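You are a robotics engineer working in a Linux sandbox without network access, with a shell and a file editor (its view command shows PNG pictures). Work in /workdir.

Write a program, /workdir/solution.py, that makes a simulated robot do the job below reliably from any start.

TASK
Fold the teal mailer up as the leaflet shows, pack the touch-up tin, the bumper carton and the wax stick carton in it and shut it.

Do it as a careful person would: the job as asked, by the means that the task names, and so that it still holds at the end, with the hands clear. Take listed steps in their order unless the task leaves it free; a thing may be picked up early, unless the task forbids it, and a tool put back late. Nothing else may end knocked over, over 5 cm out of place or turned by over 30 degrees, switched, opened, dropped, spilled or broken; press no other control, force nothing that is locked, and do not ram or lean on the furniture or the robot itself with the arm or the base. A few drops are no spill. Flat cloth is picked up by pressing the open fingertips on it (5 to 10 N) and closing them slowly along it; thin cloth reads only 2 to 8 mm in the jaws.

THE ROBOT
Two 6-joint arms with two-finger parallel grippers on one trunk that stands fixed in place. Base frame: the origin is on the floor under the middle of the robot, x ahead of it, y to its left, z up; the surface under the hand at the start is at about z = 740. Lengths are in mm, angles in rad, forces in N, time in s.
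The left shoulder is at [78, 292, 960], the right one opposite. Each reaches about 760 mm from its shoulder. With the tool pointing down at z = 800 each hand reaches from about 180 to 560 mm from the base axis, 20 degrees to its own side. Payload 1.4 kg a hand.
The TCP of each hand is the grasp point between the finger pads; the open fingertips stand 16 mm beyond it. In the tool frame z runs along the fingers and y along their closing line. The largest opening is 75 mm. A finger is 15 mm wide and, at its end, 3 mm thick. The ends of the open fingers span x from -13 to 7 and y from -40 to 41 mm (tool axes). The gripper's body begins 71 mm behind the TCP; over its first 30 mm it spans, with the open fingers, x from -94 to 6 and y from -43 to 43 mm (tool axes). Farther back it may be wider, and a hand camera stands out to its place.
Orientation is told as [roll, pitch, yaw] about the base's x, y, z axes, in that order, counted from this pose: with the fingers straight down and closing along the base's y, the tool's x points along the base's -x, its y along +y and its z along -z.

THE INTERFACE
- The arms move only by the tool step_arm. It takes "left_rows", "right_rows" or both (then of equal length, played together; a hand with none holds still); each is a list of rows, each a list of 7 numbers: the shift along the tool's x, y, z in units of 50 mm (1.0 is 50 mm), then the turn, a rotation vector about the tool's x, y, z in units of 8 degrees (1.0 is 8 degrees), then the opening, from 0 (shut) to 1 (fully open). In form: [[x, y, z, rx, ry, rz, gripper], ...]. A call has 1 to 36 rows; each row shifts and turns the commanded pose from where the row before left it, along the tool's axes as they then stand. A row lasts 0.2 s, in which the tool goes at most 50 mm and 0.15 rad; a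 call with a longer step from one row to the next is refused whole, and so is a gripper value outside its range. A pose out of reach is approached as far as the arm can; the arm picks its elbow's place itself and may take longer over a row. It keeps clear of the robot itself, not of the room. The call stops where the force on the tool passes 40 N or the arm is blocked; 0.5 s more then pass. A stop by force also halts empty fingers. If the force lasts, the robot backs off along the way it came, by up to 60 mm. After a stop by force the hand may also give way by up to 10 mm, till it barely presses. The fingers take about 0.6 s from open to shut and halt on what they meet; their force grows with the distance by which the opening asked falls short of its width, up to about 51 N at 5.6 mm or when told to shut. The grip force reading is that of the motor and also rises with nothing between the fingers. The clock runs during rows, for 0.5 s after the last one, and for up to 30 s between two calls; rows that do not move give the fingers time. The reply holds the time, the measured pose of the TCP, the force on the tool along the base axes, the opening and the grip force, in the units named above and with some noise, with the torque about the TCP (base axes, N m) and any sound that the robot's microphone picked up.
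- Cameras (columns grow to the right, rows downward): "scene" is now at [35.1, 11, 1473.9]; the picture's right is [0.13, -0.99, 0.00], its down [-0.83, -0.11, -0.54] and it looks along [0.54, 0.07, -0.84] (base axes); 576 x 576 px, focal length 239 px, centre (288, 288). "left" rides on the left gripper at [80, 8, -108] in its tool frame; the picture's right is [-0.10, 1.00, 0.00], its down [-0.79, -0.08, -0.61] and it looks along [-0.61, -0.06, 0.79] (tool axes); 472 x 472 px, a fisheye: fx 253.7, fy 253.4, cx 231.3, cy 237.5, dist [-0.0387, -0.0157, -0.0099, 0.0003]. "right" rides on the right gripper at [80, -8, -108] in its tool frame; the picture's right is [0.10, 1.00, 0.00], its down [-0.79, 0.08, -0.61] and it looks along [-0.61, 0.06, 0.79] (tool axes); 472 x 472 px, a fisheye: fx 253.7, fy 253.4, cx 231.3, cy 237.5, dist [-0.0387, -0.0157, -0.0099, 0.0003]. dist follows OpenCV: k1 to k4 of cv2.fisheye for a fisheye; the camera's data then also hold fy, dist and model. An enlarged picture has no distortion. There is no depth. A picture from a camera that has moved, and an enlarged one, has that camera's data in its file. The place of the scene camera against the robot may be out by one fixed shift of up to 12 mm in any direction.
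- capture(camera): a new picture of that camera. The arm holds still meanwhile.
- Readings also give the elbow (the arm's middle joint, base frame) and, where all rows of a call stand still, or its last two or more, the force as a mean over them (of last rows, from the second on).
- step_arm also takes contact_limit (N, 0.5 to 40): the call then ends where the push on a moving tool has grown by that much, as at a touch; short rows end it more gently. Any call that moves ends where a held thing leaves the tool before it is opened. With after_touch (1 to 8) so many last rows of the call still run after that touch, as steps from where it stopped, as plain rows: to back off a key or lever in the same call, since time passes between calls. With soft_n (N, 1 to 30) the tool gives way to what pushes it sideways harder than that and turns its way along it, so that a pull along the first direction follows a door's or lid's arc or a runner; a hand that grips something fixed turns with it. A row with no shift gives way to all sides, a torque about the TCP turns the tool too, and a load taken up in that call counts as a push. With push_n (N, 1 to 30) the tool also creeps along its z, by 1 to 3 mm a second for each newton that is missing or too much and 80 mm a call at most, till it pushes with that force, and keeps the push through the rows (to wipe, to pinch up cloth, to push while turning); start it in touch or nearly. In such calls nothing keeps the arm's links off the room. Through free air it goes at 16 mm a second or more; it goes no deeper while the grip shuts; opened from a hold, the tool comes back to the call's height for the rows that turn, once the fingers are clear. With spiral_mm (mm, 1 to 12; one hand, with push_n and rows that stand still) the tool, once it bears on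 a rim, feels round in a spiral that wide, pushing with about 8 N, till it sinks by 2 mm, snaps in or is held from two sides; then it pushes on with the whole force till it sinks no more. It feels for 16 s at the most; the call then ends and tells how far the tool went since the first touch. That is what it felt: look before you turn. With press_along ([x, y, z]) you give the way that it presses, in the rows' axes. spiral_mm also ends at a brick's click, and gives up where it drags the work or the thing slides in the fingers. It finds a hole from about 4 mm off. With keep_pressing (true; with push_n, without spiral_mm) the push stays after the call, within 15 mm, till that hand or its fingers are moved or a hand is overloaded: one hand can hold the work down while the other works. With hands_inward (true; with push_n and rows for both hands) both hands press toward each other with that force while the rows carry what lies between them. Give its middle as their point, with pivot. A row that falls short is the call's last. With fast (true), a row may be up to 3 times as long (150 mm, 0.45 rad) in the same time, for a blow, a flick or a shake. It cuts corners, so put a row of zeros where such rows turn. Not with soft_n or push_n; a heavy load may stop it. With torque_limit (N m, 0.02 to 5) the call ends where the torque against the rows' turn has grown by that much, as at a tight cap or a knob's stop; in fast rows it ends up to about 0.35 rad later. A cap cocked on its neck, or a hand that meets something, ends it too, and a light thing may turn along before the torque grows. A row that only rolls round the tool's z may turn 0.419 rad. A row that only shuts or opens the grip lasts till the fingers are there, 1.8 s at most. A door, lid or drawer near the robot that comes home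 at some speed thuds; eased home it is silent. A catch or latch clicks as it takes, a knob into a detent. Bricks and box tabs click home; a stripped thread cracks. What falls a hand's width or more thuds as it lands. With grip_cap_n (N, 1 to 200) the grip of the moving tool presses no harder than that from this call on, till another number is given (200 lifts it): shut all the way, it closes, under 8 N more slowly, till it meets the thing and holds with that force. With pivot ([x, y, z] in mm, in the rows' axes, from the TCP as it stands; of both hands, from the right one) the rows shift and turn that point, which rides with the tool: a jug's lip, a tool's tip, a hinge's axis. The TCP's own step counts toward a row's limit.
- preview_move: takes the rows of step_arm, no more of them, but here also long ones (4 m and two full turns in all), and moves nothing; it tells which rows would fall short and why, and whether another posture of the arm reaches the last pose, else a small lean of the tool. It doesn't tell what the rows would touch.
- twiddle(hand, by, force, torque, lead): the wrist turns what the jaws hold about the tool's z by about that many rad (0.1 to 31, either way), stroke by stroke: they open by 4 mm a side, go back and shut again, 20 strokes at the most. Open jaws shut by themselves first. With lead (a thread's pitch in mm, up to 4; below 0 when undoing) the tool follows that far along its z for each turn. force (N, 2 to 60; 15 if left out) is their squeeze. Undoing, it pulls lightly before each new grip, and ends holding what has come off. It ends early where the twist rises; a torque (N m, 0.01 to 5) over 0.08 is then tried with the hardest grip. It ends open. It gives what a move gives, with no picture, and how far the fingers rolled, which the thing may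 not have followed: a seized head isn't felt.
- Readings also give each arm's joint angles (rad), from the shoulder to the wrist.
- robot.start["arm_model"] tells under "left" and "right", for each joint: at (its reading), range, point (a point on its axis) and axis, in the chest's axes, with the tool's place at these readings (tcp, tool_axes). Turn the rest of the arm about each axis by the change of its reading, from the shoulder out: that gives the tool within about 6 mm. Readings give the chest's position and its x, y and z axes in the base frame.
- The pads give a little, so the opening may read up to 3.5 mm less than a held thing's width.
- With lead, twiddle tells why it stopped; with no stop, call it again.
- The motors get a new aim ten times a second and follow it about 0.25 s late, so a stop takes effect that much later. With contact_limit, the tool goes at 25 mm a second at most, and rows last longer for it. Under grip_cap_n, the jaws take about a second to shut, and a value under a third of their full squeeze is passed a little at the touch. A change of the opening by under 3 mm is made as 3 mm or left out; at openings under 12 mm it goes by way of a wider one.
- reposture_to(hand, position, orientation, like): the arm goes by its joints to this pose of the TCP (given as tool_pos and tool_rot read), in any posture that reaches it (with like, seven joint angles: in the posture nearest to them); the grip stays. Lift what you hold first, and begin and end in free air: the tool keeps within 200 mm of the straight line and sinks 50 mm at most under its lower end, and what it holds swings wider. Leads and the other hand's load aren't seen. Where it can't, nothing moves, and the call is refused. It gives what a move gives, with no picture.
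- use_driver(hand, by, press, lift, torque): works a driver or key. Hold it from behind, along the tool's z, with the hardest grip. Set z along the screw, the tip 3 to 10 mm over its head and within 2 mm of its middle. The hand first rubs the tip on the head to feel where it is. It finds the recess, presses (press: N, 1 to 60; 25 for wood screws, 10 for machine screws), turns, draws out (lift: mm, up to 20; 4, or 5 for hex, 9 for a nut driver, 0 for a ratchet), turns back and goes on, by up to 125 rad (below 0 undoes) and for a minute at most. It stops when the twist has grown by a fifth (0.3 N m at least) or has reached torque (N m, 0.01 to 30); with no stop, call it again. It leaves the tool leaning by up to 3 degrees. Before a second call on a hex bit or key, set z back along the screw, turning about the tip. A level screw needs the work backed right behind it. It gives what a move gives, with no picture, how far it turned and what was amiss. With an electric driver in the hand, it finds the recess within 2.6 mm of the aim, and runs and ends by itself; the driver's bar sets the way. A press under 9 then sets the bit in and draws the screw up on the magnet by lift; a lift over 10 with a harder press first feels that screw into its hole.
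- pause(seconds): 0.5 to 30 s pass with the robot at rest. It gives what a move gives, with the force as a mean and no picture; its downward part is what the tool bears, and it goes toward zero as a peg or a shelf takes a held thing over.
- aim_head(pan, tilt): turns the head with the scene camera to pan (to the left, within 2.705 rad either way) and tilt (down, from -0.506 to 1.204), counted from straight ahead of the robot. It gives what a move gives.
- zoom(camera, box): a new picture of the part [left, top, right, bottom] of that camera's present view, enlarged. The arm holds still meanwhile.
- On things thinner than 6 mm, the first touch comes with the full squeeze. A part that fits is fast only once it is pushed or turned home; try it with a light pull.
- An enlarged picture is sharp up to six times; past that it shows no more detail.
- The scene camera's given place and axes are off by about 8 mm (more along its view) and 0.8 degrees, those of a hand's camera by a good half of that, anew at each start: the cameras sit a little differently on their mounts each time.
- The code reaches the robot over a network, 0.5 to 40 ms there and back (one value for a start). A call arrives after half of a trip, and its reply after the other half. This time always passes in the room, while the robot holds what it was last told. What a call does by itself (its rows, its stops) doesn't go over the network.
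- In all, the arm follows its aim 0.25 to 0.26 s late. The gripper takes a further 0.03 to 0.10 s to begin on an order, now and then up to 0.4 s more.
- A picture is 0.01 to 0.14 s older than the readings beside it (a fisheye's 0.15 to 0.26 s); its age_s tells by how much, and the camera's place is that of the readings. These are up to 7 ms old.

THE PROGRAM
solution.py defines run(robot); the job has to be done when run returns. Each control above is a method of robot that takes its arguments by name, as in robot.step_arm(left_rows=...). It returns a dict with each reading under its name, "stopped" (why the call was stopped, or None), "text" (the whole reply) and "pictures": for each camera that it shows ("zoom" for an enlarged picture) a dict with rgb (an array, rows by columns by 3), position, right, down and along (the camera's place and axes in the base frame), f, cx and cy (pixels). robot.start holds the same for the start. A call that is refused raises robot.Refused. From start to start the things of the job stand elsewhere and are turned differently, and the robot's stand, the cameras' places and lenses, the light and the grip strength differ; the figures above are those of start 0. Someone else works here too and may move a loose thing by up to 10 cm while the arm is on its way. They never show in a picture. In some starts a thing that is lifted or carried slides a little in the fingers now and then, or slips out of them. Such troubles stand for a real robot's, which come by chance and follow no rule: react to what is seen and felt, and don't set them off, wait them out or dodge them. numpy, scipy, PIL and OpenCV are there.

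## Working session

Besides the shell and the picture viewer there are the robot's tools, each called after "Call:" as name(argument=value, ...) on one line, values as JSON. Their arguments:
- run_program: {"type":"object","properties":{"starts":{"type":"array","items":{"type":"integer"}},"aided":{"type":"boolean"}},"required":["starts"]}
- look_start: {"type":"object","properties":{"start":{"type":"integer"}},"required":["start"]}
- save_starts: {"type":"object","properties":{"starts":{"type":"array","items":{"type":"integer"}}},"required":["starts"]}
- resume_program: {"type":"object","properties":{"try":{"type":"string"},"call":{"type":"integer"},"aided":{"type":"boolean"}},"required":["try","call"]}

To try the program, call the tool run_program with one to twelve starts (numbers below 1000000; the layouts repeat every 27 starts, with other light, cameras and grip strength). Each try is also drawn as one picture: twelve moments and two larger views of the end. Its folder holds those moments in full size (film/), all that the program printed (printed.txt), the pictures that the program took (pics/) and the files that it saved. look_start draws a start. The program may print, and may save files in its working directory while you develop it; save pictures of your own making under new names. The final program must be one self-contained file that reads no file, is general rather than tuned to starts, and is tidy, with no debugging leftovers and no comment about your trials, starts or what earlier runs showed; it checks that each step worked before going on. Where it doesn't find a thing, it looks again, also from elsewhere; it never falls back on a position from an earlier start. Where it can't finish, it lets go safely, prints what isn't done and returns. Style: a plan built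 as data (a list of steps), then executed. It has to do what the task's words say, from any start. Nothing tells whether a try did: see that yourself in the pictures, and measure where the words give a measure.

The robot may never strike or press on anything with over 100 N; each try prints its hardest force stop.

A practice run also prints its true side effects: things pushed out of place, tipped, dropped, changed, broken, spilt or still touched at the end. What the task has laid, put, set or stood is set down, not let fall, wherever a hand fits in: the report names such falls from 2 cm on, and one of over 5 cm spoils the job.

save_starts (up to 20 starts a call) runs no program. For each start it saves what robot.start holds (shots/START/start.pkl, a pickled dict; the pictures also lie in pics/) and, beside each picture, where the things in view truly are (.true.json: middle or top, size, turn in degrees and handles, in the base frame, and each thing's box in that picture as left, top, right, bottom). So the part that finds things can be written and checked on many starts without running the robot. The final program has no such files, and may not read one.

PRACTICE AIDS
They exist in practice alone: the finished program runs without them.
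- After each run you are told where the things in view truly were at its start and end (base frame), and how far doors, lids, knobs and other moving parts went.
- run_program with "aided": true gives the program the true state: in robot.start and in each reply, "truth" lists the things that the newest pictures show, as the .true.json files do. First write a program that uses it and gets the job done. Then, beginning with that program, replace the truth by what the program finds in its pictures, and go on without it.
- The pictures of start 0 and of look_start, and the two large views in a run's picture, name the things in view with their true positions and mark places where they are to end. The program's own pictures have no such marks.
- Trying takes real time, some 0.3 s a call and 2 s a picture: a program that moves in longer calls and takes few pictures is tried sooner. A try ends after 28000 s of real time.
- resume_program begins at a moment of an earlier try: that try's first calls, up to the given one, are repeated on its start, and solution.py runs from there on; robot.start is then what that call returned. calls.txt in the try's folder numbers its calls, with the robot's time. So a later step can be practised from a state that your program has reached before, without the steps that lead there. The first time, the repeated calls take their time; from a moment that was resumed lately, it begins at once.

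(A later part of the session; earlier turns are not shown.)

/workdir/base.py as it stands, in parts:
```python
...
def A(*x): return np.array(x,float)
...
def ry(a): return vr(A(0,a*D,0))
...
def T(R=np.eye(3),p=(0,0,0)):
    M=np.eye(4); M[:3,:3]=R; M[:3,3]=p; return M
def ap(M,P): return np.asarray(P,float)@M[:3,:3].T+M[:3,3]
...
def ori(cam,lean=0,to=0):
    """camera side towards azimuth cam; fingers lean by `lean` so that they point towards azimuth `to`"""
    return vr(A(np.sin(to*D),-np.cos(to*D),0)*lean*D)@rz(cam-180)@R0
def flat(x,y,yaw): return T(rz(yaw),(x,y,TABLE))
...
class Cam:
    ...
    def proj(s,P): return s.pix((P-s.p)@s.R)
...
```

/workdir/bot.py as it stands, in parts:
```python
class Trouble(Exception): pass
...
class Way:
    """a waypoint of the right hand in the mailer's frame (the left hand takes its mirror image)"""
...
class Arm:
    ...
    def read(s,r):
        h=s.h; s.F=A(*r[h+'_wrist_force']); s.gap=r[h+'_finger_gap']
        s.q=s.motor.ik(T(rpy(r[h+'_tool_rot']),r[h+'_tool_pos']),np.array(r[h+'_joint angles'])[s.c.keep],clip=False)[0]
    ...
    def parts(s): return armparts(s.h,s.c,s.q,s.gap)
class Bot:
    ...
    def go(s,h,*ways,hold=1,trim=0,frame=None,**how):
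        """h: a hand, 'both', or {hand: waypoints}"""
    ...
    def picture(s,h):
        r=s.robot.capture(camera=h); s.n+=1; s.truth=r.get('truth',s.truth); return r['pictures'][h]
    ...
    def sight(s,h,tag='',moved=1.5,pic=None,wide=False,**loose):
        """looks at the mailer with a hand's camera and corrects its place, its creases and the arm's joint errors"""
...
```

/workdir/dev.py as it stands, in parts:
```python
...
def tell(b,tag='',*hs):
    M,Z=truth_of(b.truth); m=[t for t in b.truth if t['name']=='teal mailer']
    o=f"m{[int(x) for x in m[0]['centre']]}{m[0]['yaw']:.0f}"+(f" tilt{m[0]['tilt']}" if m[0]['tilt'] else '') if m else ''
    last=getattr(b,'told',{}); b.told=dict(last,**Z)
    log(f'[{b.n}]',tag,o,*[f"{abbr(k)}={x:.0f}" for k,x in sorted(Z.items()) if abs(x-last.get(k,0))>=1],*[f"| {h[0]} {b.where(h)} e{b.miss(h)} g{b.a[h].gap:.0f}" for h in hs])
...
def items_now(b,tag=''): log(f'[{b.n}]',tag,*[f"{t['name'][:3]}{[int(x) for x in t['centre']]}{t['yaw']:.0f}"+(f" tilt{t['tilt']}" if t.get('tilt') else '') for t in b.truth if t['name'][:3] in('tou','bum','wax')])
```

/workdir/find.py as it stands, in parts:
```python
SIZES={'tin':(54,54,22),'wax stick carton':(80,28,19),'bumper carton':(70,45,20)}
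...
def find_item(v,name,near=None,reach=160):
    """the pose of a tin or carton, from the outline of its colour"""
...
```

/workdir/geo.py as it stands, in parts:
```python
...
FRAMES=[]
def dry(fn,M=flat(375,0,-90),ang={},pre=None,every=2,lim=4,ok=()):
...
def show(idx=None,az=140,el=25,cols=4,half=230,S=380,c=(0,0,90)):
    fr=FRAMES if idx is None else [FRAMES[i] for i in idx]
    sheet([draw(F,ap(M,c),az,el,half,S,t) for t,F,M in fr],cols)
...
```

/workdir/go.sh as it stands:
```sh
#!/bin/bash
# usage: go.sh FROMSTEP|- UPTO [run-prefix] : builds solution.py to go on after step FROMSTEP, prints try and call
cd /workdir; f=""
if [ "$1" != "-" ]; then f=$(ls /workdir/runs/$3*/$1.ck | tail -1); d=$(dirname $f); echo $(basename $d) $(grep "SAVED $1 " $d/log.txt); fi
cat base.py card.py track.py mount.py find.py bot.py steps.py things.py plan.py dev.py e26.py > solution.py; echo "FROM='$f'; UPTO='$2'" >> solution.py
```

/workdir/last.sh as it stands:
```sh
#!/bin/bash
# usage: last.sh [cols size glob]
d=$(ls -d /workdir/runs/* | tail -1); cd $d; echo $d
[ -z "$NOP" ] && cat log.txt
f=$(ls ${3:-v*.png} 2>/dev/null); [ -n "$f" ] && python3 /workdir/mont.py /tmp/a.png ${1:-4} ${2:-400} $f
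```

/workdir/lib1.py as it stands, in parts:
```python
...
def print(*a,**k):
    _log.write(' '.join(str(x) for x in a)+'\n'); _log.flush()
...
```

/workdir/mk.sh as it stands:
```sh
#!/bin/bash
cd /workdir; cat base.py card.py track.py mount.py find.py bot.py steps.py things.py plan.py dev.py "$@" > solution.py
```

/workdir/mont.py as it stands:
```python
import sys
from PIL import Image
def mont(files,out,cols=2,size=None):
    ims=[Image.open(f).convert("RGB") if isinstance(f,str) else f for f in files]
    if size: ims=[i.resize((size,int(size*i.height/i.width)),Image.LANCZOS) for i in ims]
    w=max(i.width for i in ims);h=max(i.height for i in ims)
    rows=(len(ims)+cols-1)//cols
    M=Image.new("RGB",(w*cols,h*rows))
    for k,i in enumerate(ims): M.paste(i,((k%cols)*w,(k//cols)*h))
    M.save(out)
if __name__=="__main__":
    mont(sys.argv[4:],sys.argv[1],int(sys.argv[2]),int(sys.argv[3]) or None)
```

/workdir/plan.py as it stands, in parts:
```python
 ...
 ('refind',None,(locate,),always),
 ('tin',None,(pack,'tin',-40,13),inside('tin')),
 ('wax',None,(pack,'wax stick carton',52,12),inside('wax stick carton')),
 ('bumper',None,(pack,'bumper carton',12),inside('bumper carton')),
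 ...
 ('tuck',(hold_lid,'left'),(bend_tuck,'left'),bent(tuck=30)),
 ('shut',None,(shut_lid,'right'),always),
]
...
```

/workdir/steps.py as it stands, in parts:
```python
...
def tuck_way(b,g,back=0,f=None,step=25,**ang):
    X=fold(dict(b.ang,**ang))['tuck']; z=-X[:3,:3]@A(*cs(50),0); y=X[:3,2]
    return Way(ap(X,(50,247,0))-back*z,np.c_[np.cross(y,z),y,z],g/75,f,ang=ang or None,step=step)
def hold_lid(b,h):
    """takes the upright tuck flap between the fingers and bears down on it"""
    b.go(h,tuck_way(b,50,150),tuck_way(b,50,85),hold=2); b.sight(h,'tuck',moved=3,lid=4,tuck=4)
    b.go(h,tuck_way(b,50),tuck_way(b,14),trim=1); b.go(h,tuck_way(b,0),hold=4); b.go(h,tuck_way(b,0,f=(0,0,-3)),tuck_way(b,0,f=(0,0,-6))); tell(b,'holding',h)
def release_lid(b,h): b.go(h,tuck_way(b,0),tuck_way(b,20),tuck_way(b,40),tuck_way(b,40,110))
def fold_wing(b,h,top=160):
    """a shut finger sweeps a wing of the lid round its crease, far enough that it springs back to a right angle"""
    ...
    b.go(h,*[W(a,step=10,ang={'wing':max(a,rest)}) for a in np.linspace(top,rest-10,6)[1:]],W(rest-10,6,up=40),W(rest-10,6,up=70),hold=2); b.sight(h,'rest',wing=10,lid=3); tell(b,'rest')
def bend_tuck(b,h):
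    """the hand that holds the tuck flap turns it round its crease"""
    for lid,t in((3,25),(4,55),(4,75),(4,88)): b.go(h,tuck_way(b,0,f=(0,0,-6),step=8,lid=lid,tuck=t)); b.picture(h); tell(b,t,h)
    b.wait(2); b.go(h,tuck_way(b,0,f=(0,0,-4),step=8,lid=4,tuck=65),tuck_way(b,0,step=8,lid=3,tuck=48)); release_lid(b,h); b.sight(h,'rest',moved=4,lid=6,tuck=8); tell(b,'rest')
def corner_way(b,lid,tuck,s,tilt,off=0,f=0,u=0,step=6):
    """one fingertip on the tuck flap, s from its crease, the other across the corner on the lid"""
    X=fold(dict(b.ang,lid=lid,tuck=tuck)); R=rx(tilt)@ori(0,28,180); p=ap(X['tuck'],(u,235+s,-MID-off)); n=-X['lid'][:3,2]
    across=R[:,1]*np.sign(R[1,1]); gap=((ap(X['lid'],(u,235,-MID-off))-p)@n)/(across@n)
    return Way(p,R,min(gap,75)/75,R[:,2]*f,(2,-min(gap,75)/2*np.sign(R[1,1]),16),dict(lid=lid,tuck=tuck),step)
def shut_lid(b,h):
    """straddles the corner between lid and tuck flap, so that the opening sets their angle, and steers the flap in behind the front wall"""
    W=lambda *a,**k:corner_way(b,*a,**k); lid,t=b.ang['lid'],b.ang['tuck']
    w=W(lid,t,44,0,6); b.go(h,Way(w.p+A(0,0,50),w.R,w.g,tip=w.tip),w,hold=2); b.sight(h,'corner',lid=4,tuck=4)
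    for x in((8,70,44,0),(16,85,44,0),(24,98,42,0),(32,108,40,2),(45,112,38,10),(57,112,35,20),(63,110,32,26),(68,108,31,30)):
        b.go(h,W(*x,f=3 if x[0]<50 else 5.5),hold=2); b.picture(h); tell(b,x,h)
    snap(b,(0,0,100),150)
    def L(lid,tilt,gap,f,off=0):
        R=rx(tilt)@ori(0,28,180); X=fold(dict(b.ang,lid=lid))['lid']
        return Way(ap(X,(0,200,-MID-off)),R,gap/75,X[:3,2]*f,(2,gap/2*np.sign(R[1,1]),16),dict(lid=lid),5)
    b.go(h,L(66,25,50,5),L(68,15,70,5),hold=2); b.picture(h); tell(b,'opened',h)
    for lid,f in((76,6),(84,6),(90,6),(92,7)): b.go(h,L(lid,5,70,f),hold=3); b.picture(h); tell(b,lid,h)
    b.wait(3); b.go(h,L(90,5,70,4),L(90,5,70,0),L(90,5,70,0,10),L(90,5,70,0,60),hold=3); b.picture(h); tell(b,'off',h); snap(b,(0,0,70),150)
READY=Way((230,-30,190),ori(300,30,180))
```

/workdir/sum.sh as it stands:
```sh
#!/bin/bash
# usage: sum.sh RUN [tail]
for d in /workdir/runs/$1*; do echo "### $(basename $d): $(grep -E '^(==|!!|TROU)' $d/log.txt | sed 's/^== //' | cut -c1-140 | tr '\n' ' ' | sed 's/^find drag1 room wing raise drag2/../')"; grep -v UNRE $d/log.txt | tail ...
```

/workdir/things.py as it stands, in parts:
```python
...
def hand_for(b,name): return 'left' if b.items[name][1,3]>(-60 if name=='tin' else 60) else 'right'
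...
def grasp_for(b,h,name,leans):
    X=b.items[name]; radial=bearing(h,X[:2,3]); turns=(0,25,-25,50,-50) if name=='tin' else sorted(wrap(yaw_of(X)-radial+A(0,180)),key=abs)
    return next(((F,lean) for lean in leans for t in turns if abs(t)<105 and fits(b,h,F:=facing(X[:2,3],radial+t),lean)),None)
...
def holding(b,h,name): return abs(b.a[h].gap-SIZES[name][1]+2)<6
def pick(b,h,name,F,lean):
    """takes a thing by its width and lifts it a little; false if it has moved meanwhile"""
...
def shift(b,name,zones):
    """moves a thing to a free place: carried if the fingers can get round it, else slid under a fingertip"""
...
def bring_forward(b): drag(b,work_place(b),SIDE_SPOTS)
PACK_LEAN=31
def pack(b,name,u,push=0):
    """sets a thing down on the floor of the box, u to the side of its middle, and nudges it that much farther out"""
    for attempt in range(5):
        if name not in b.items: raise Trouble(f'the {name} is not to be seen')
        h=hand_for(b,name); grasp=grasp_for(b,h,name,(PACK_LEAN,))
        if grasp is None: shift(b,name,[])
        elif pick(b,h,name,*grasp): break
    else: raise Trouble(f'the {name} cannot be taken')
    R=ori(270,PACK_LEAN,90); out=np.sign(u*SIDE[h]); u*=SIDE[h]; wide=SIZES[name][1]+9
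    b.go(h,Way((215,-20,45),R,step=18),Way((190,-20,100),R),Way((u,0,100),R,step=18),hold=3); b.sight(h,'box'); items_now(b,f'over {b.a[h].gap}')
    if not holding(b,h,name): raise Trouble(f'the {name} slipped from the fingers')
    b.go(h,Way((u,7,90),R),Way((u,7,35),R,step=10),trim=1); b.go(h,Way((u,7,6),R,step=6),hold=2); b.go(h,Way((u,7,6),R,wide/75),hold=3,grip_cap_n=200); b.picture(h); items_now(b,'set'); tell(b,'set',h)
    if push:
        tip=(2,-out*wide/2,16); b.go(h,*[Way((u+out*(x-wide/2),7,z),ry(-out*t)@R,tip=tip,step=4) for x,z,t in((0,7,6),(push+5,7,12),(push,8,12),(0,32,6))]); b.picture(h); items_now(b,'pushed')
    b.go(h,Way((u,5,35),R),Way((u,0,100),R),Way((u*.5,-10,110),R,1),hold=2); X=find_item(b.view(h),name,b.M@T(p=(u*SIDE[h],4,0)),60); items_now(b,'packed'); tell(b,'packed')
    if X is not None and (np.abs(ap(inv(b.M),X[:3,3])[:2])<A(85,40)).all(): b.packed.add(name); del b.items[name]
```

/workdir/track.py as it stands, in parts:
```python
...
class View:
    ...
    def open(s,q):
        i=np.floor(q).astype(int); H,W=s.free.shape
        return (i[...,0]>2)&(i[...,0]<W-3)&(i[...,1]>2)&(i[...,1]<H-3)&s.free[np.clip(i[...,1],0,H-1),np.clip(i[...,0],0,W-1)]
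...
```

```bash
cd /workdir && python3 - <<'E'
s=open('things.py').read()
i=s.index('PACK_LEAN=31')
s=s[:i]+'''PACK_LEAN=31
def box_view(b):
    """looks into the box from the head"""
    u,v=b.head.proj(ap(b.M,(0,0,40))); b.n+=1; r=b.robot.zoom(camera='scene',box=[u-60,v-60,u+60,v+60]); b.truth=r.get('truth',b.truth); items_now(b,'box')
    return View(r['pictures']['zoom'],[V for a in b.a.values() for V in a.parts().values()])
def pack(b,name,u,roll=0):
    """sets a thing down on the floor of the box, u to the side of its middle; the hand rolls away from the side wall"""
    for attempt in range(5):
        if name not in b.items: raise Trouble(f'the {name} is not to be seen')
        h=hand_for(b,name); grasp=grasp_for(b,h,name,(PACK_LEAN,))
        if grasp is None: shift(b,name,[])
        elif pick(b,h,name,*grasp): break
    else: raise Trouble(f'the {name} cannot be taken')
    u*=SIDE[h]; R=ori(270,PACK_LEAN,90); width=SIZES[name][1]; S=ry(-np.sign(u)*roll)@R; z=6+width/2*math.sin(roll*D)
    def W(up,gap=None,**k): return Way((u-np.sign(u)*up*math.tan(roll*D),7,z+up),S,gap and gap/75,**k)
    b.go(h,Way((215,-20,45),R,step=18),Way((190,-20,100),R),Way((u*.7,0,100),S,step=18),hold=3); b.sight(h,'box'); items_now(b,f'over {b.a[h].gap}')
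    if not holding(b,h,name): raise Trouble(f'the {name} slipped from the fingers')
    b.go(h,W(80),W(28,step=10),trim=1); b.go(h,W(0,step=6),hold=2); items_now(b,'down'); b.go(h,W(0,width+9),hold=3,grip_cap_n=200); b.picture(h); items_now(b,'set'); tell(b,'set',h)
    b.go(h,W(30,step=10),W(90),READY,hold=2); X=find_item(box_view(b),name,b.M@T(p=(u*SIDE[h],4,0)),60); tell(b,'packed')
    b.packed.add(name); del b.items[name]
'''
open('things.py','w').write(s)
s=open('plan.py').read()
s=s.replace("'tin',-40,13","'tin',-51,12").replace("carton',52,12","carton',63,12")
open('plan.py','w').write(s)
E
./go.sh refind end 090
```

```text
090_start11 SAVED refind 489
```

Call:
resume_program(try="090_start11", call=489, aided=true)

```text
start 11: the program ran to its end; ended at 1004 s after 150 calls; force stops 0; side effects: none; picture: runs/091_start11/film.png
truly, at the start (base frame, mm): teal mailer middle [264.0, 10.0, 741.0], turned -65.0 degrees; touch-up tin middle [365.0, 314.0, 751.0], turned 30.0 degrees; teal mailer inside top [267.0, 12.0, 743.0], turned -65.0 degrees; bumper carton middle [282.0, -309.0, 750.0], turned -162.0 degrees; wax stick carton middle [519.0, -268.0, 749.0], turned 126.0 degrees; teal mailer back wall middle [346.0, 49.0, 741.0], turned to -0.0 degrees (shut 90.0, open 0.0); teal mailer right inner wall middle [354.0, -183.0, 741.0], turned to 0.0 degrees (shut 90.0, open 0.0); teal mailer right wall top middle [338.0, -149.0, 741.0], turned to 0.0 degrees (shut 90.0, open 0.0); teal mailer left back ear middle [292.0, 161.0, 741.0], turned to 0.0 degrees (shut 90.0, open 0.0); teal mailer lid middle [427.0, 87.0, 741.0], turned to -0.0 degrees (shut 90.0, open 0.0); teal mailer right outer wall middle [322.0, -115.0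, 741.0], turned to -0.0 degrees (shut 90.0, open 0.0); teal mailer right front ear middle [236.0, -141.0, 741.0], turned to -0.0 degrees (shut 90.0, open 0.0); teal mailer left lid wing middle [377.0, 193.0, 741.0], turned to 0.0 degrees (shut 90.0, open 0.0); teal mailer left outer wall middle [205.0, 135.0, 741.0], turned to -0.0 degrees (shut 90.0, open 0.0); teal mailer left wall top middle [189.0, 169.0, 741.0], turned to 0.0 degrees (shut 90.0, open 0.0); teal mailer right back ear middle [398.0, -65.0, 741.0], turned to 0.0 degrees (shut 90.0, open 0.0)
truly, at the end (base frame, mm): teal mailer middle [395.0, -2.0, 741.0], turned -89.0 degrees; touch-up tin middle [394.0, 49.0, 754.0], turned 5.0 degrees; teal mailer inside top [399.0, -2.0, 743.0], turned -89.0 degrees; bumper carton middle [403.0, -12.0, 753.0], turned -180.0 degrees; wax stick carton middle [396.0, -64.0, 752.0], turned -179.0 degrees; teal mailer tuck flap middle [344.0, -3.0, 902.0], turned to -17.3 degrees (shut 90.0, open 0.0); teal mailer lid middle [406.0, -2.0, 844.0], turned to 51.9 degrees (shut 90.0, open 0.0); teal mailer front wall middle [338.0, -3.0, 776.0], turned to 90.4 degrees (shut 90.0, open 0.0); teal mailer right lid wing middle [392.0, -91.0, 823.0], turned to 96.2 degrees (shut 90.0, open 0.0); teal mailer left lid wing middle [389.0, 86.0, 823.0], turned to 98.6 degrees (shut 90.0, open 0.0); teal mailer right wall top middle [396.0, -102.0, 811.0], turned to 80.9 degrees (shut 90.0, open 0.0); teal mailer left wall top middle [393.0, 98.0, 811.0], turned to 80.7 degrees (shut 90.0, open 0.0); teal mailer right front ear middle [365.0, -103.0, 774.0], turned to 89.5 degrees (shut 90.0, open 0.0); teal mailer right inner wall middle [396.0, -98.0, 778.0], turned to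 98.4 degrees (shut 90.0, open 0.0); teal mailer left front ear middle [362.0, 98.0, 774.0], turned to 89.5 degrees (shut 90.0, open 0.0); teal mailer back wall middle [450.0, -1.0, 776.0], turned to 91.1 degrees (shut 90.0, open 0.0)
truly, parts that move: teal mailer back wall turns from 90 (shut) to 0 (open) degrees: -0 at the start, -0 to 91.1 on the way, 91.1 at the end; teal mailer right inner wall turns from 90 (shut) to 0 (open) degrees: 0 at the start, 0 to 98.8 on the way, 98.4 at the end; teal mailer right wall top turns from 90 (shut) to 0 (open) degrees: 0 at the start, 0 to 80.9 on the way, 80.9 at the end; teal mailer left back ear turns from 90 (shut) to 0 (open) degrees: 0 at the start, 0 to 89.5 on the way, 89.5 at the end; teal mailer lid turns from 90 (shut) to 0 (open) degrees: -0 at the start, -1.4 to 86.1 on the way, 51.9 at the end; teal mailer right outer wall turns from 90 (shut) to 0 (open) degrees: -0 at the start, -0 to 89.7 on the way, 89.7 at the end; teal mailer right front ear turns from 90 (shut) to 0 (open) degrees: -0 at the start, -0 to 89.5 on the way, 89.5 at the end; teal mailer left lid wing turns from 90 (shut) to 0 (open) degrees: 0 at the start, 0 to 172 on the way, 98.6 at the end
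```

```bash
cd /workdir && rm -f /tmp/a.png; ./sum.sh 091 260; ls runs/091_start11/*.png | xargs -n1 basename | tr '\n' ' '
```

```text
### 091_start11: tin wax bumper leftwing rightwing tuck shut !! 626 stopped in row 6 (right hand): the held thing left the tool !! 627 stopped in row 1 (right hand): the held thing left the tool 
== tin
find tin 0.4 (array([375.2, 463.3]), 0)
[493] glance tou[377, 460, 751]32 bum[386, -452, 750]153 wax[541, -372, 749]171
find tin 0.4 (array([375.1, 462.1]), 0)
[495] glance tou[377, 460, 751]32 bum[386, -452, 750]153 wax[541, -372, 749]171
[500] picked gap 52.4 tou[373, 458, 789]32 tilt1 bum[386, -452, 750]153 wax[541, -372, 749]171
[502] see l box 216 0.62 [-1.1 -2.  -2.5]
[502] over 52.4 tou[393, 37, 842]6 tilt13 bum[386, -452, 750]153 wax[541, -372, 749]171
[505] down tou[401, 51, 760]5 tilt14 bum[386, -452, 750]153 wax[541, -372, 749]171
[507] set bum[386, -452, 750]153 wax[541, -372, 749]171
[507] set m[402, 3, 741]-90 | l [51.2  4.7 12.9] e[ 0.2 -2.3  1.3] g63
[509] box tou[401, 52, 754]5 bum[386, -452, 750]153 wax[541, -372, 749]171
find tin 9 False
[509] packed m[403, 2, 741]-90
SAVED tin 509
== wax
find wax stick carton 0.4 (array([ 529.8, -380.8]), 170)
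[513] glance tou[401, 52, 754]5 bum[386, -452, 750]153 wax[541, -372, 749]171
find wax stick carton 1.4 (array([ 528. , -384.6]), 168)
[515] glance tou[401, 52, 754]5 bum[386, -452, 750]153 wax[541, -372, 749]171
[520] picked gap 27.5 tou[401, 52, 754]5 bum[386, -452, 750]153 wax[536, -374, 783]170 tilt1
[522] see r box 241 0.63 [-2.2 -0.8 -3.4]
[522] over 27.5 tou[401, 52, 754]5 bum[386, -452, 750]153 wax[395, -37, 838]-179 tilt13
[525] down tou[401, 52, 754]6 bum[386, -452, 750]153 wax[404, -57, 756]-179 tilt13
[527] set tou[402, 52, 754]6 bum[386, -452, 750]153 wax[404, -59, 752]-179
[527] set m[403, 3, 741]-90 | r [64.4  4.3  8.5] e[ 1.4 -2.7 -0.4] g37
[529] box tou[402, 52, 754]6 bum[386, -452, 750]153 wax[404, -59, 752]-179
find wax stick carton 7.3 (array([419. , -67.7]), 3)
[529] packed m[403, 3, 741]-90
SAVED wax 529
== bumper
find bumper carton 1.7 (array([ 369.6, -458.7]), 152)
[533] glance tou[402, 52, 754]6 bum[386, -452, 750]153 wax[404, -59, 752]-179
find bumper carton 2.4 (array([ 366.9, -459.1]), 151)
[535] glance tou[402, 52, 754]6 bum[386, -452, 750]153 wax[404, -59, 752]-179
[540] picked gap 43.5 tou[402, 52, 754]6 bum[383, -453, 788]152 wax[404, -59, 752]-179
[542] see r box 238 0.68 [ 0.4 -0.9 -1.2]
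[542] over 43.5 tou[402, 52, 754]6 bum[401, -5, 840]-180 tilt1 wax[404, -59, 752]-179
[545] down tou[402, 52, 754]6 bum[411, -8, 753]-180 tilt1 wax[404, -59, 752]-179
[547] set tou[402, 52, 754]6 bum[411, -8, 753]-180 wax[404, -59, 752]-179
[547] set m[403, 3, 741]-90 | r [12.4  5.1  4.1] e[ 0.4 -1.9 -1.9] g54
[549] box tou[402, 52, 754]6 bum[411, -8, 753]-180 wax[404, -59, 752]-179
find bumper carton 1.8 (array([418.7, -16.5]), 2)
[549] packed m[403, 3, 741]-90
SAVED bumper 549
== leftwing
[552] see r tuck 246 0.56 [ 4.3 -1.   0.1] lid:7/-1
[556] holding m[396, 0, 742]-88 back=91 lid=4 tuck=1 | r [ 51.7  40.5 189.2] e[ 1.7 -2.8 -1.9] g2
[558] see l wing 198 0.61 [ 1.3  5.2 -0.2] lo:92/90
[558] over m[396, -1, 742]-88 | l [183.6  74.1 159.8] e[-2.8 -0.4 -1.8] g0
[561] 50 m[392, -1, 742]-87 lw=47 tuck=-1 | l [122.   15.8 125.4] e[-1.2 -5.5 -2.3] g0
[563] 100 m[392, -2, 741]-87 lw=97 | l [ 88.8   8.1 125.6] e[-2.  -1.8 -0.9] g0
[565] 160 m[392, -2, 741]-87 lw=172 | l [ 51.1  33.  130.6] e[0.1 4.1 2.1] g0
[568] see l rest 322 0.76 [2.5 2.9 0.6]
[568] rest m[392, -3, 741]-88 lw=99
SAVED leftwing 568
== rightwing
[573] see l tuck 284 0.8 [2.7 1.2 0.5] ro:87/90
[577] holding m[392, -2, 742]-88 lid=1 | l [ 50.7  50.6 192.5] e[0.7 0.3 0.8] g2
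[579] see r wing 226 0.85 [-2.4  3.7  2.7]
[579] over m[392, -2, 742]-88 | r [178.1  76.9 157.5] e[-2.9 -2.9 -6.3] g0
[582] 50 m[391, -1, 741]-89 rw=55 | r [120.   16.7 122.8] e[-3.2 -8.8 -6.6] g0
[584] 100 m[391, -1, 741]-89 rw=100 | r [ 87.7   9.7 123.4] e[-3.1 -4.2 -5.4] g0
[586] 160 m[391, -1, 741]-88 rw=168 | r [ 50.7  34.7 128.3] e[-0.3  1.7 -1.4] g0
[589] see r rest 352 0.77 [-0.7  0.4 -0.5]
[589] rest m[391, -1, 741]-88 rw=96
SAVED rightwing 589
== tuck
[591] 25 m[391, 0, 742]-89 lid=8 tuck=18 | l [ 53.1  35.9 189.6] e[  3.1 -11.   -0.8] g2
[593] 55 m[391, -1, 744]-89 tilt2 lid=5 tuck=56 | l [ 52.   40.9 184.7] e[ 2.   0.6 -1.2] g2
[595] 75 m[391, -1, 743]-88 tilt1 lid=4 tuck=76 | l [ 52.   37.7 180.1] e[ 2. -1. -2.] g2
[597] 88 m[392, -2, 743]-88 tilt1 tuck=82 | l [ 50.2  37.6 179.9] e[ 0.4 -1.1  0.1] g2
[601] see l rest 252 0.6 [-2.8  0.3  1.9] ro:88/90 tuck:48/45 lid:8/2
[601] rest m[394, -5, 741]-89 lid=2 tuck=45
SAVED tuck 601
== shut
[606] see r corner 120 0.74 [-0.8 -0.9  0.6] tuck:44/38 lid:2/-0 back:87/90 front:93/90
[608] (8, 70, 44, 0) m[396, -3, 741]-89 tuck=44 | r [ -5.5   9.6 188.7] e[-5.5  1.8 -3.2] g42
[610] (16, 85, 44, 0) m[396, -3, 741]-89 lid=4 tuck=41 | r [ -7.    2.3 180.6] e[-7.  11.1  8.7] g46
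[612] (24, 98, 42, 0) m[396, -3, 741]-89 lid=3 | r [ -8.2   4.  176.6] e[-8.2 21.  23.6] g46
[614] (32, 108, 40, 2) m[396, -3, 741]-89 lid=-1 | r [ -9.7  11.5 172.4] e[-9.7 33.2 35. ] g46
[616] (45, 112, 38, 10) m[396, -2, 741]-89 lid=6 | r [-13.6   6.4 155. ] e[-13.6  37.8  37.2] g43
[618] (57, 112, 35, 20) m[396, -2, 741]-89 lid=10 tuck=51 | r [-16.2   4.7 147.6] e[-16.2  43.3  47. ] g41
[620] (63, 110, 32, 26) m[396, -2, 741]-89 lid=21 | r [-17.6  -6.9 137. ] e[-17.6  35.   43.6] g39
[622] (68, 108, 31, 30) m[397, -1, 741]-89 lid=33 tuck=42 | r [-20.2 -23.3 122.2] e[-20.2  21.2  36.7] g39
[625] opened m[397, -1, 741]-89 lid=45 tuck=32 | r [-12.6   7.  116.7] e[-12.6  14.2  13.9] g71
!! 626 stopped in row 6 (right hand): the held thing left the tool
!! 627 stopped in row 1 (right hand): the held thing left the tool
[629] 76 m[396, -1, 741]-89 lid=64 tuck=-26 | r [-12.2  -3.   99.8] e[-12.2   8.1   6.7] g70
[631] 84 m[396, -1, 741]-89 lid=74 tuck=-40 | r [-13.8  -9.   89.3] e[-13.8   4.6   6.3] g70
[633] 90 m[396, -1, 741]-89 lid=81 tuck=-48 | r [-13.6 -10.   82.3] e[-13.6   4.5   7. ] g70
[635] 92 m[396, -1, 741]-89 lid=85 tuck=-54 | r [-12.5 -10.5  77.2] e[-12.5   4.1   4.5] g70
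[638] off m[395, -2, 741]-89 lid=52 tuck=-17 | r [ -0.5 -13.1 133.3] e[-0.5 -1.6 -1.9] g70
SAVED shut 639
f001.png f002.png f003.png f004.png f005.png f006.png f007.png f008.png f009.png film.png v502.png v522.png v542.png v552.png v558.png v568.png v573.png v579.png v589.png v601.png v606.png v623.png v639.png 
```

```bash
cd /workdir && rm -f /tmp/a.png; cd runs/091_start11; python3 ../../mont.py /tmp/a.png 3 472 v601.png v606.png v623.png v639.png f009.png v552.png; ls pics | tail -30 | tr '\n' ' '; cat ../../e28.py | head -40
```

```text
673_right.json 673_right.png 675_right.json 675_right.png 678_right.json 678_right.png 680_right.json 680_right.png 682_right.json 682_right.png 684_right.json 684_right.png 686_right.json 686_right.png 687_zoom.json 687_zoom.png 689_right.json 689_right.png 693_right.json 693_right.png 695_right.json 695_right.png 697_right.json 697_right.png 699_right.json 699_right.png 702_right.json 702_right.png 703_zoom.json 703_zoom.png def main(robot):
    b=load(robot,'/workdir/runs/080_start0/shut.ck'); h='right'; b.M=b.M@T(p=(-2,8,0))
    b.go(h,corner_way(b,68,108,32,30,f=6),hold=3); b.picture(h); tell(b,'deeper',h)
    def L(lid,tilt,gap,f,off=0):
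        R=rx(tilt)@ori(0,28,180); X=fold(dict(b.ang,lid=lid))['lid']
        return Way(ap(X,(0,200,-MID-off)),R,gap/75,X[:3,2]*f,(2,gap/2*np.sign(R[1,1]),16),step=5)
    b.go(h,L(66,25,50,5),L(68,15,70,5),hold=2); b.picture(h); tell(b,'opened',h); snap(b,(0,0,70),150)
    for lid,f in((76,6),(84,6),(90,6),(92,8),(93,12)):
        b.go(h,L(lid,5,70,f),hold=3); b.picture(h); tell(b,lid,h)
    b.wait(3)
    b.go(h,L(90,5,70,4),L(90,5,70,0),L(90,5,70,0,10),L(90,5,70,0,60),hold=3); b.picture(h); tell(b,'off',h); b.go(h,SWAP); b.wait(10); b.picture(h); tell(b,'off',h); snap(b,(0,0,70),150); log(truth_of(b.truth)[1])
```

View /tmp/a.png

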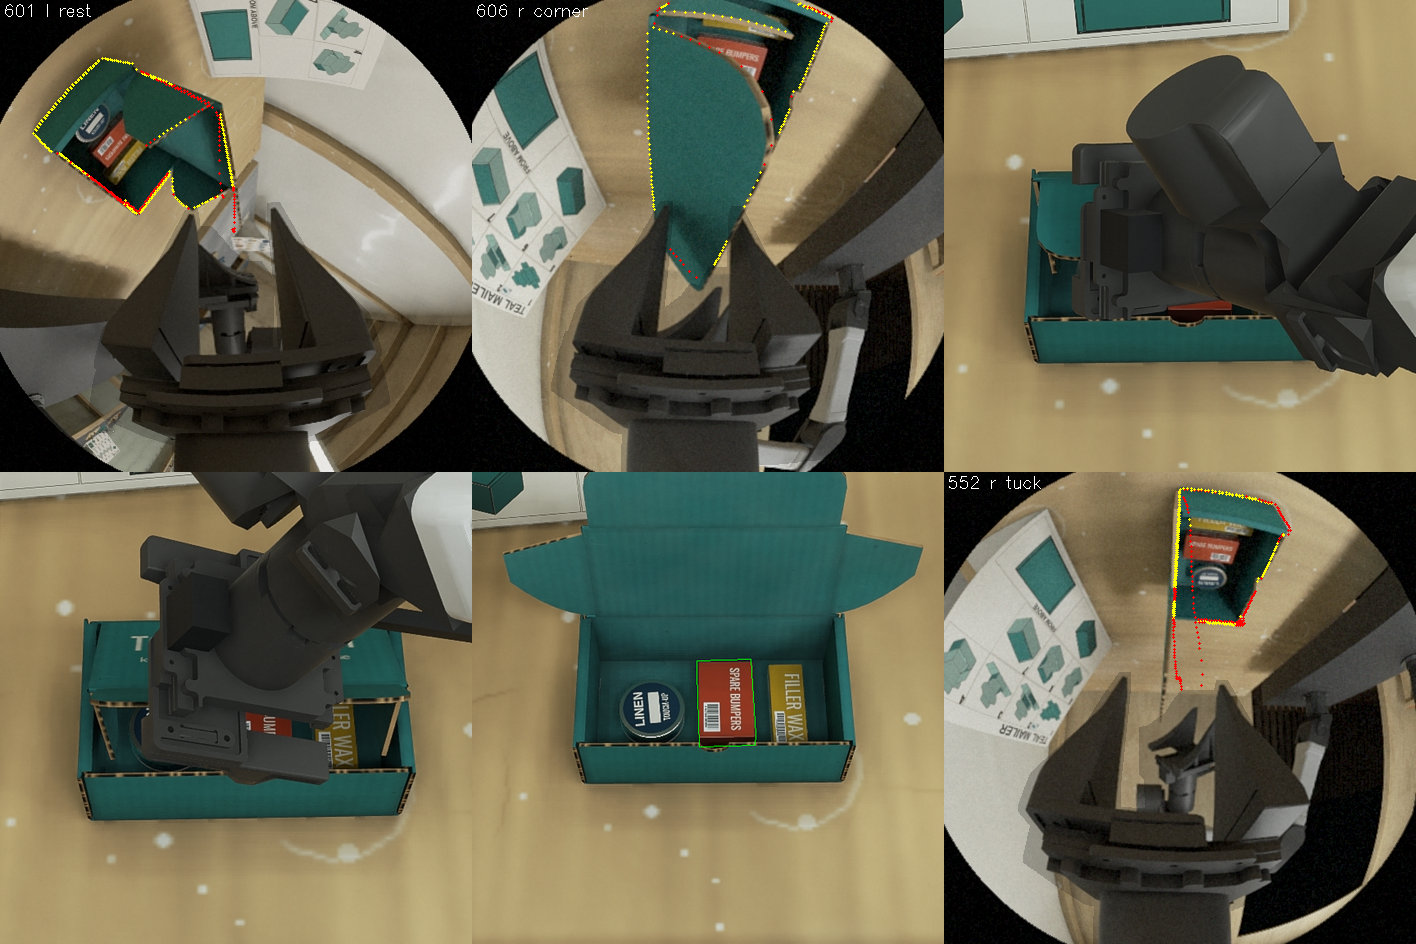

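```bash
cd /workdir && python3 - <<'E'
s=open('steps.py').read()
i=s.index('def hold_lid'); j=s.index('def release_lid')
s=s[:i]+'''LID_VIEW=Way((150,-70,170),ori(325,28,150),50/75)
def hold_lid(b,h):
    """takes the upright tuck flap between the fingers and bears down on it"""
    b.go(h,LID_VIEW,hold=2); b.sight(h,'lid',moved=3,lid=3,tuck=3)
    b.go(h,tuck_way(b,50,120),tuck_way(b,50),tuck_way(b,14),trim=1); b.go(h,tuck_way(b,0),hold=4); b.go(h,tuck_way(b,0,f=(0,0,-3)),tuck_way(b,0,f=(0,0,-6))); tell(b,'holding',h)
'''+s[j:]
i=s.index('def bend_tuck'); j=s.index('def corner_way')
s=s[:i]+'''def bend_tuck(b,h):
    """the hand that holds the tuck flap turns it round its crease"""
    for lid,t in((3,25),(4,55),(4,75),(4,92)): b.go(h,tuck_way(b,0,f=(0,0,-6),step=8,lid=lid,tuck=t)); b.picture(h); tell(b,t,h)
'''+s[j:]
i=s.index('    W=lambda *a,**k:corner_way'); j=s.index("        b.go(h,W(*x,f=3 if")
s=s[:i]+'''    W=lambda *a,**k:corner_way(b,*a,**k); o=OTHER[h]; lid,t=b.ang['lid'],b.ang['tuck']
    b.go(h,Way((170,0,240),ori(330,28,180),.6),W(lid,t,44,0,45,step=25),hold=2); b.sight(h,'corner',lid=4,tuck=4); lid,t=b.ang['lid'],b.ang['tuck']
    b.go(h,W(lid,t,44,0,6),W(lid,t+2,44,0,0,3),hold=2); tell(b,'on',h); b.go(o,tuck_way(b,0),tuck_way(b,16),hold=3); b.go(o,tuck_way(b,16,100,step=12),READY); b.held=None; tell(b,'alone',h)
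    for x in((14,98,43,0),(24,104,42,0),(32,108,40,2),(45,112,38,10),(57,112,35,20),(63,110,32,26),(68,108,31,30)):
'''+s[j:]
open('steps.py','w').write(s)
s=open('plan.py').read()
s=s.replace("('shut',None,","('shut',(hold_lid,'left'),")
open('plan.py','w').write(s)
E
cat > d22.py <<'E'
import geo; from geo import *
an={'front':90,'back':90}
for h in HANDS: an.update({h+' '+k:x for k,x in(('outer',90),('top',81),('inner',99),('front ear',90),('back ear',90))})
def fn(b):
    b.go('both',READY); hold_lid(b,'left'); fold_wing(b,'right'); b.ang['left wing']=96; b.go('right',READY); bend_tuck(b,'left'); shut_lid(b,'right')
dry(fn,flat(395,0,-90),an,pre=park,ok=('wing','tuck','lid'))
print([ (i,f[0]) for i,f in enumerate(FRAMES)])
show([0,11,12,13],az=150,el=30,half=260,c=(0,0,160))
E
python3 d22.py
```

```text
holding l:f+1/tuck=-1 l:f-1/tuck=-1
UNREACH right 4 [ -4.4  49.4  66.9  70.7  32.3 -18.3]
see wing l:f+1/tuck=-1 l:f-1/tuck=-1 r:J4=3
50 l:f+1/tuck=-1 l:f-1/tuck=-1
100 l:f+1/tuck=-1 l:f-1/tuck=-1
160 l:f+1/tuck=-1 l:f-1/tuck=-1
see rest l:f+1/tuck=-1 l:f-1/tuck=-1
25 l:f+1/tuck=-1 l:f-1/tuck=-1
55 l:f+1/tuck=-1 l:f-1/tuck=-1
75 l:f+1/tuck=-1 l:f-1/tuck=-1
UNREACH left 12 [ 40.   27.1 154.9 -85.   90.4 -92.6]
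92 l:f+1/tuck=4 l:f-1/tuck=-8 l:J4=3
see corner l:f-1/tuck=-4 l:J4=3
on l:f-1/tuck=-4 l:J4=3
UNREACH left 13 [ 39.9  27.2 154.9 -85.   90.4 -93.7]
UNREACH left 23 [ -0.2  16.7  96.1  67.4  60.  -30.2]
alone l:f-1/tuck=-7 l:J4=3 arms=22 l:J3=3
[(0, 'see lid'), (1, 'holding'), (2, 'see wing'), (3, 'over'), (4, '50'), (5, '100'), (6, '160'), (7, 'see rest'), (8, 'rest'), (9, '25'), (10, '55'), (11, '75'), (12, '92'), (13, 'see corner'), (14, 'on'), (15, 'alone'), (16, '(14, 98, 43, 0)'), (17, '(24, 104, 42, 0)'), (18, '(32, 108, 40, 2)'), (19, '(45, 112, 38, 10)'), (20, '(57, 112, 35, 20)'), (21, '(63, 110, 32, 26)'), (22, '(68, 108, 31, 30)'), (23, 'opened'), (24, '76'), (25, '84'), (26, '90'), (27, '92'), (28, 'off'), (29, 'end')]
```

View /tmp/a.png

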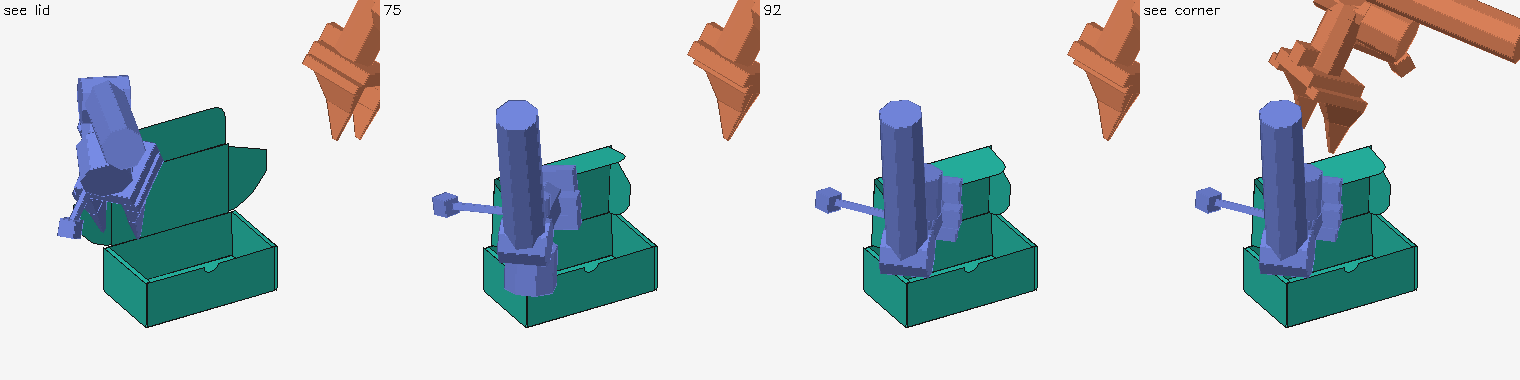

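```bash
cd /workdir && python3 - <<'E'
s=open('steps.py').read()
s=s.replace("((3,25),(4,55),(4,75),(4,92))","((3,25),(4,55),(4,75))")
s=s.replace("b.go(o,tuck_way(b,16,100,step=12),READY); b.held=None;","w=tuck_way(b,16,42,step=10); b.go(o,w,Way(w.p+A(75,0,10),w.R,step=15),Way(w.p+A(130,0,30),w.R),READY); b.held=None;")
s=s.replace("for x in((14,98,43,0),(24,104,42,0)","for x in((12,84,44,0),(18,94,43,0),(24,102,42,0)")
open('steps.py','w').write(s)
E
python3 d22.py | grep -v '^[0-9]* l:f+1/tuck=-1 l:f-1/tuck=-1$' | head -20;  ./go.sh bumper end 091
```

```text
holding l:f+1/tuck=-1 l:f-1/tuck=-1
UNREACH right 4 [ -4.4  49.4  66.9  70.7  32.3 -18.3]
see wing l:f+1/tuck=-1 l:f-1/tuck=-1 r:J4=3
see rest l:f+1/tuck=-1 l:f-1/tuck=-1
see corner l:f+1/tuck=-1 l:f-1/tuck=-1
on l:f+1/tuck=-1 l:f-1/tuck=-2
UNREACH left 6 [ -0.2  16.7  96.1  67.4  60.  -30.2]
alone l:f+1/tuck=-1 l:f-1/tuck=-1 arms=27 l:J4=3 l:J3=3
[(0, 'see lid'), (1, 'holding'), (2, 'see wing'), (3, 'over'), (4, '50'), (5, '100'), (6, '160'), (7, 'see rest'), (8, 'rest'), (9, '25'), (10, '55'), (11, '75'), (12, 'see corner'), (13, 'on'), (14, 'alone'), (15, '(12, 84, 44, 0)'), (16, '(18, 94, 43, 0)'), (17, '(24, 102, 42, 0)'), (18, '(32, 108, 40, 2)'), (19, '(45, 112, 38, 10)'), (20, '(57, 112, 35, 20)'), (21, '(63, 110, 32, 26)'), (22, '(68, 108, 31, 30)'), (23, 'opened'), (24, '76'), (25, '84'), (26, '90'), (27, '92'), (28, 'off'), (29, 'end')]
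091_start11 SAVED bumper 549
```

Call:
resume_program(try="091_start11", call=549, aided=true)

```text
start 11: the program ran to its end; ended at 996 s after 84 calls; force stops 0; side effects: none; picture: runs/092_start11/film.png
truly, at the start (base frame, mm): teal mailer middle [264.0, 10.0, 741.0], turned -65.0 degrees; touch-up tin middle [365.0, 314.0, 751.0], turned 30.0 degrees; teal mailer inside top [267.0, 12.0, 743.0], turned -65.0 degrees; bumper carton middle [282.0, -309.0, 750.0], turned -162.0 degrees; wax stick carton middle [519.0, -268.0, 749.0], turned 126.0 degrees; teal mailer back wall middle [346.0, 49.0, 741.0], turned to -0.0 degrees (shut 90.0, open 0.0); teal mailer right inner wall middle [354.0, -183.0, 741.0], turned to 0.0 degrees (shut 90.0, open 0.0); teal mailer right wall top middle [338.0, -149.0, 741.0], turned to 0.0 degrees (shut 90.0, open 0.0); teal mailer left back ear middle [292.0, 161.0, 741.0], turned to 0.0 degrees (shut 90.0, open 0.0); teal mailer lid middle [427.0, 87.0, 741.0], turned to -0.0 degrees (shut 90.0, open 0.0); teal mailer right outer wall middle [322.0, -115.0, 741.0], turned to -0.0 degrees (shut 90.0, open 0.0); teal mailer right front ear middle [236.0, -141.0, 741.0], turned to -0.0 degrees (shut 90.0, open 0.0); teal mailer left lid wing middle [377.0, 193.0, 741.0], turned to 0.0 degrees (shut 90.0, open 0.0); teal mailer left outer wall middle [205.0, 135.0, 741.0], turned to -0.0 degrees (shut 90.0, open 0.0); teal mailer left wall top middle [189.0, 169.0, 741.0], turned to 0.0 degrees (shut 90.0, open 0.0); teal mailer right back ear middle [398.0, -65.0, 741.0], turned to 0.0 degrees (shut 90.0, open 0.0)
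truly, at the end (base frame, mm): teal mailer middle [393.0, -6.0, 741.0], turned -91.0 degrees; touch-up tin middle [393.0, 47.0, 754.0], turned 5.0 degrees; teal mailer inside top [397.0, -6.0, 743.0], turned -91.0 degrees; bumper carton middle [405.0, -16.0, 753.0], turned -180.0 degrees; wax stick carton middle [392.0, -69.0, 752.0], turned 180.0 degrees; teal mailer lid middle [393.0, -6.0, 808.0], turned to 91.5 degrees (shut 90.0, open 0.0); teal mailer front wall middle [336.0, -4.0, 776.0], turned to 89.4 degrees (shut 90.0, open 0.0); teal mailer tuck flap middle [339.0, -5.0, 775.0], turned to 88.1 degrees (shut 90.0, open 0.0); teal mailer left wall top middle [395.0, 95.0, 811.0], turned to 80.6 degrees (shut 90.0, open 0.0); teal mailer right wall top middle [391.0, -106.0, 811.0], turned to 80.7 degrees (shut 90.0, open 0.0); teal mailer left lid wing middle [396.0, 84.0, 783.0], turned to 95.1 degrees (shut 90.0, open 0.0); teal mailer right lid wing middle [393.0, -95.0, 783.0], turned to 96.2 degrees (shut 90.0, open 0.0); teal mailer left front ear middle [363.0, 95.0, 775.0], turned to 89.5 degrees (shut 90.0, open 0.0); teal mailer right front ear middle [359.0, -105.0, 775.0], turned to 89.5 degrees (shut 90.0, open 0.0); teal mailer back wall middle [449.0, -7.0, 776.0], turned to 90.9 degrees (shut 90.0, open 0.0); teal mailer left inner wall middle [395.0, 91.0, 778.0], turned to 98.7 degrees (shut 90.0, open 0.0)
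truly, parts that move: teal mailer back wall turns from 90 (shut) to 0 (open) degrees: -0 at the start, -0 to 91.1 on the way, 90.9 at the end; teal mailer right inner wall turns from 90 (shut) to 0 (open) degrees: 0 at the start, 0 to 98.8 on the way, 98.6 at the end; teal mailer right wall top turns from 90 (shut) to 0 (open) degrees: 0 at the start, 0 to 80.7 on the way, 80.7 at the end; teal mailer left back ear turns from 90 (shut) to 0 (open) degrees: 0 at the start, 0 to 89.5 on the way, 89.5 at the end; teal mailer lid turns from 90 (shut) to 0 (open) degrees: -0 at the start, -1.1 to 91.5 on the way, 91.5 at the end; teal mailer right outer wall turns from 90 (shut) to 0 (open) degrees: -0 at the start, -0 to 89.7 on the way, 89.7 at the end; teal mailer right front ear turns from 90 (shut) to 0 (open) degrees: -0 at the start, -0 to 89.5 on the way, 89.5 at the end; teal mailer left lid wing turns from 90 (shut) to 0 (open) degrees: 0 at the start, 0 to 166 on the way, 95.1 at the end
```

```bash
cd /workdir && rm -f /tmp/a.png; ./sum.sh 092 260; NOP=1 ./last.sh 4 400 'v*.png'
```

```text
### 092_start11: leftwing rightwing tuck shut !! 611 stopped in row 4 (right hand): the held thing left the tool !! 614 stopped in row 3 (right hand): the held thing left the tool 
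== leftwing
[552] see r lid 319 0.87 [-0.5 -1.2  1.2]
[556] holding m[403, -1, 742]-90 tilt1 | r [ 52.9  58.2 184.1] e[ 2.9 -1.7 -7.7] g2
[558] see l wing 202 0.64 [0.5 3.1 1.4]
[558] over m[403, -2, 742]-90 tilt1 | l [182.   79.4 159. ] e[-3.6 -1.5 -1.9] g0
[561] 50 m[401, -3, 742]-89 lw=49 | l [121.8  24.7 129.5] e[-1.5 -4.7 -1.4] g0
[563] 100 m[400, -3, 742]-89 lw=98 | l [ 88.1  15.7 130.7] e[-2.7 -2.1 -0.3] g0
[565] 160 m[401, -4, 742]-89 tilt1 lw=166 | l [ 52.4  40.4 133.6] e[1.4 3.4 2.6] g0
[568] see l rest 311 0.72 [ 1.1 -0.3 -0.1]
[568] rest m[401, -4, 742]-90 lw=95
SAVED leftwing 568
== rightwing
[573] see l lid 330 0.89 [ 3.   0.5 -0.4] ro:86/90
[577] holding m[401, -4, 742]-90 | l [ 52.6  57.8 188.7] e[ 2.6 -2.2 -3.1] g2
[579] see r wing 192 0.75 [-1.3  3.3  2.2]
[579] over m[401, -3, 742]-90 | r [178.7  81.2 158.4] e[-3.9 -3.1 -3.4] g0
[582] 50 m[398, -1, 742]-90 rw=53 | r [120.2  22.2 124.6] e[-3.1 -8.  -6.6] g0
[584] 100 m[398, -1, 742]-90 rw=101 | r [ 87.1  14.2 125.7] e[-3.7 -4.5 -5.7] g0
[586] 160 m[398, 0, 742]-90 rw=168 | r [ 51.   39.  129.2] e[-0.   1.2 -2. ] g0
[589] see r rest 328 0.74 [-0.3  1.4 -0.8]
[589] rest m[399, 0, 742]-90 rw=96
SAVED rightwing 589
== tuck
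[591] 25 m[398, 0, 742]-91 tilt1 lid=8 tuck=16 | l [ 55.6  36.4 186. ] e[  5.6 -13.3  -4.5] g2
[593] 55 m[399, 0, 744]-91 tilt3 lid=6 tuck=55 | l [ 54.4  43.  182.3] e[ 4.4 -0.  -3.9] g2
[595] 75 m[399, -1, 743]-90 tilt1 lid=4 tuck=75 | l [ 53.9  40.  179.2] e[ 3.9 -1.5 -3. ] g2
SAVED tuck 595
== shut
[597] see r corner 218 0.69 [ 2.6 -0.8 -0.6]
[598] on m[399, -1, 742]-91 | r [  1.3   9.6 192.9] e[1.3 0.6 3. ] g43
[600] alone m[399, -1, 741]-91 lid=5 tuck=72 | r [ -1.9   6.4 192.6] e[-1.9 -2.5  2.6] g43
[602] (12, 84, 44, 0) m[399, -1, 741]-91 lid=13 tuck=86 | r [ -2.  -11.4 174.7] e[-2.  -3.3 -0.3] g46
[604] (18, 94, 43, 0) m[399, -1, 741]-91 lid=20 tuck=96 | r [ -1.9 -20.7 160. ] e[-1.9 -4.9 -0.5] g46
[606] (24, 102, 42, 0) m[399, -1, 741]-91 lid=26 tuck=102 | r [ -2.3 -28.6 147.5] e[-2.3 -7.6 -0.2] g47
[608] (32, 108, 40, 2) m[399, -1, 741]-91 lid=31 tuck=106 | r [ -2.8 -32.2 138.6] e[-2.8 -5.5  4.1] g45
[610] (45, 112, 38, 10) m[402, 1, 741]-91 lid=42 tuck=110 | r [ -4.8 -39.1 119.4] e[-4.8 -3.4  4.9] g45
!! 611 stopped in row 4 (right hand): the held thing left the tool
[613] (57, 112, 35, 20) m[405, 3, 741]-91 lid=57 tuck=111 | r [ -7.5 -43.3  99. ] e[-7.5 -1.1  1.9] g42
!! 614 stopped in row 3 (right hand): the held thing left the tool
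[616] (63, 110, 32, 26) m[405, 3, 741]-91 lid=62 tuck=114 | r [ -7.8 -43.7  92.3] e[-7.8  1.6  2.7] g39
[618] (68, 108, 31, 30) m[405, 3, 741]-91 lid=66 tuck=113 | r [ -7.9 -45.6  85.6] e[-7.9  2.   3.9] g39
[621] opened m[397, -3, 741]-91 front=89 lid=75 tuck=102 | r [  2.5 -20.7  91.1] e[ 2.5 -9.8 -9.2] g70
[623] 76 m[393, -6, 741]-91 lid=86 tuck=94 | r [  6.8 -28.5  77.4] e[  6.8 -14.1 -13.2] g70
[625] 84 m[393, -6, 741]-91 lid=91 tuck=88 | r [  5.  -30.9  69.9] e[  5.  -14.4 -10.4] g70
[627] 90 m[393, -6, 741]-91 | r [  5.2 -30.2  69.3] e[  5.2 -13.1  -3.3] g70
[629] 92 m[393, -6, 741]-91 | r [  5.3 -30.2  68.8] e[  5.3 -13.1  -1.2] g70
[632] off m[393, -6, 741]-91 | r [  0.5 -18.7 132. ] e[ 0.5 -2.3 -0.5] g70
SAVED shut 633
/workdir/runs/092_start11
```

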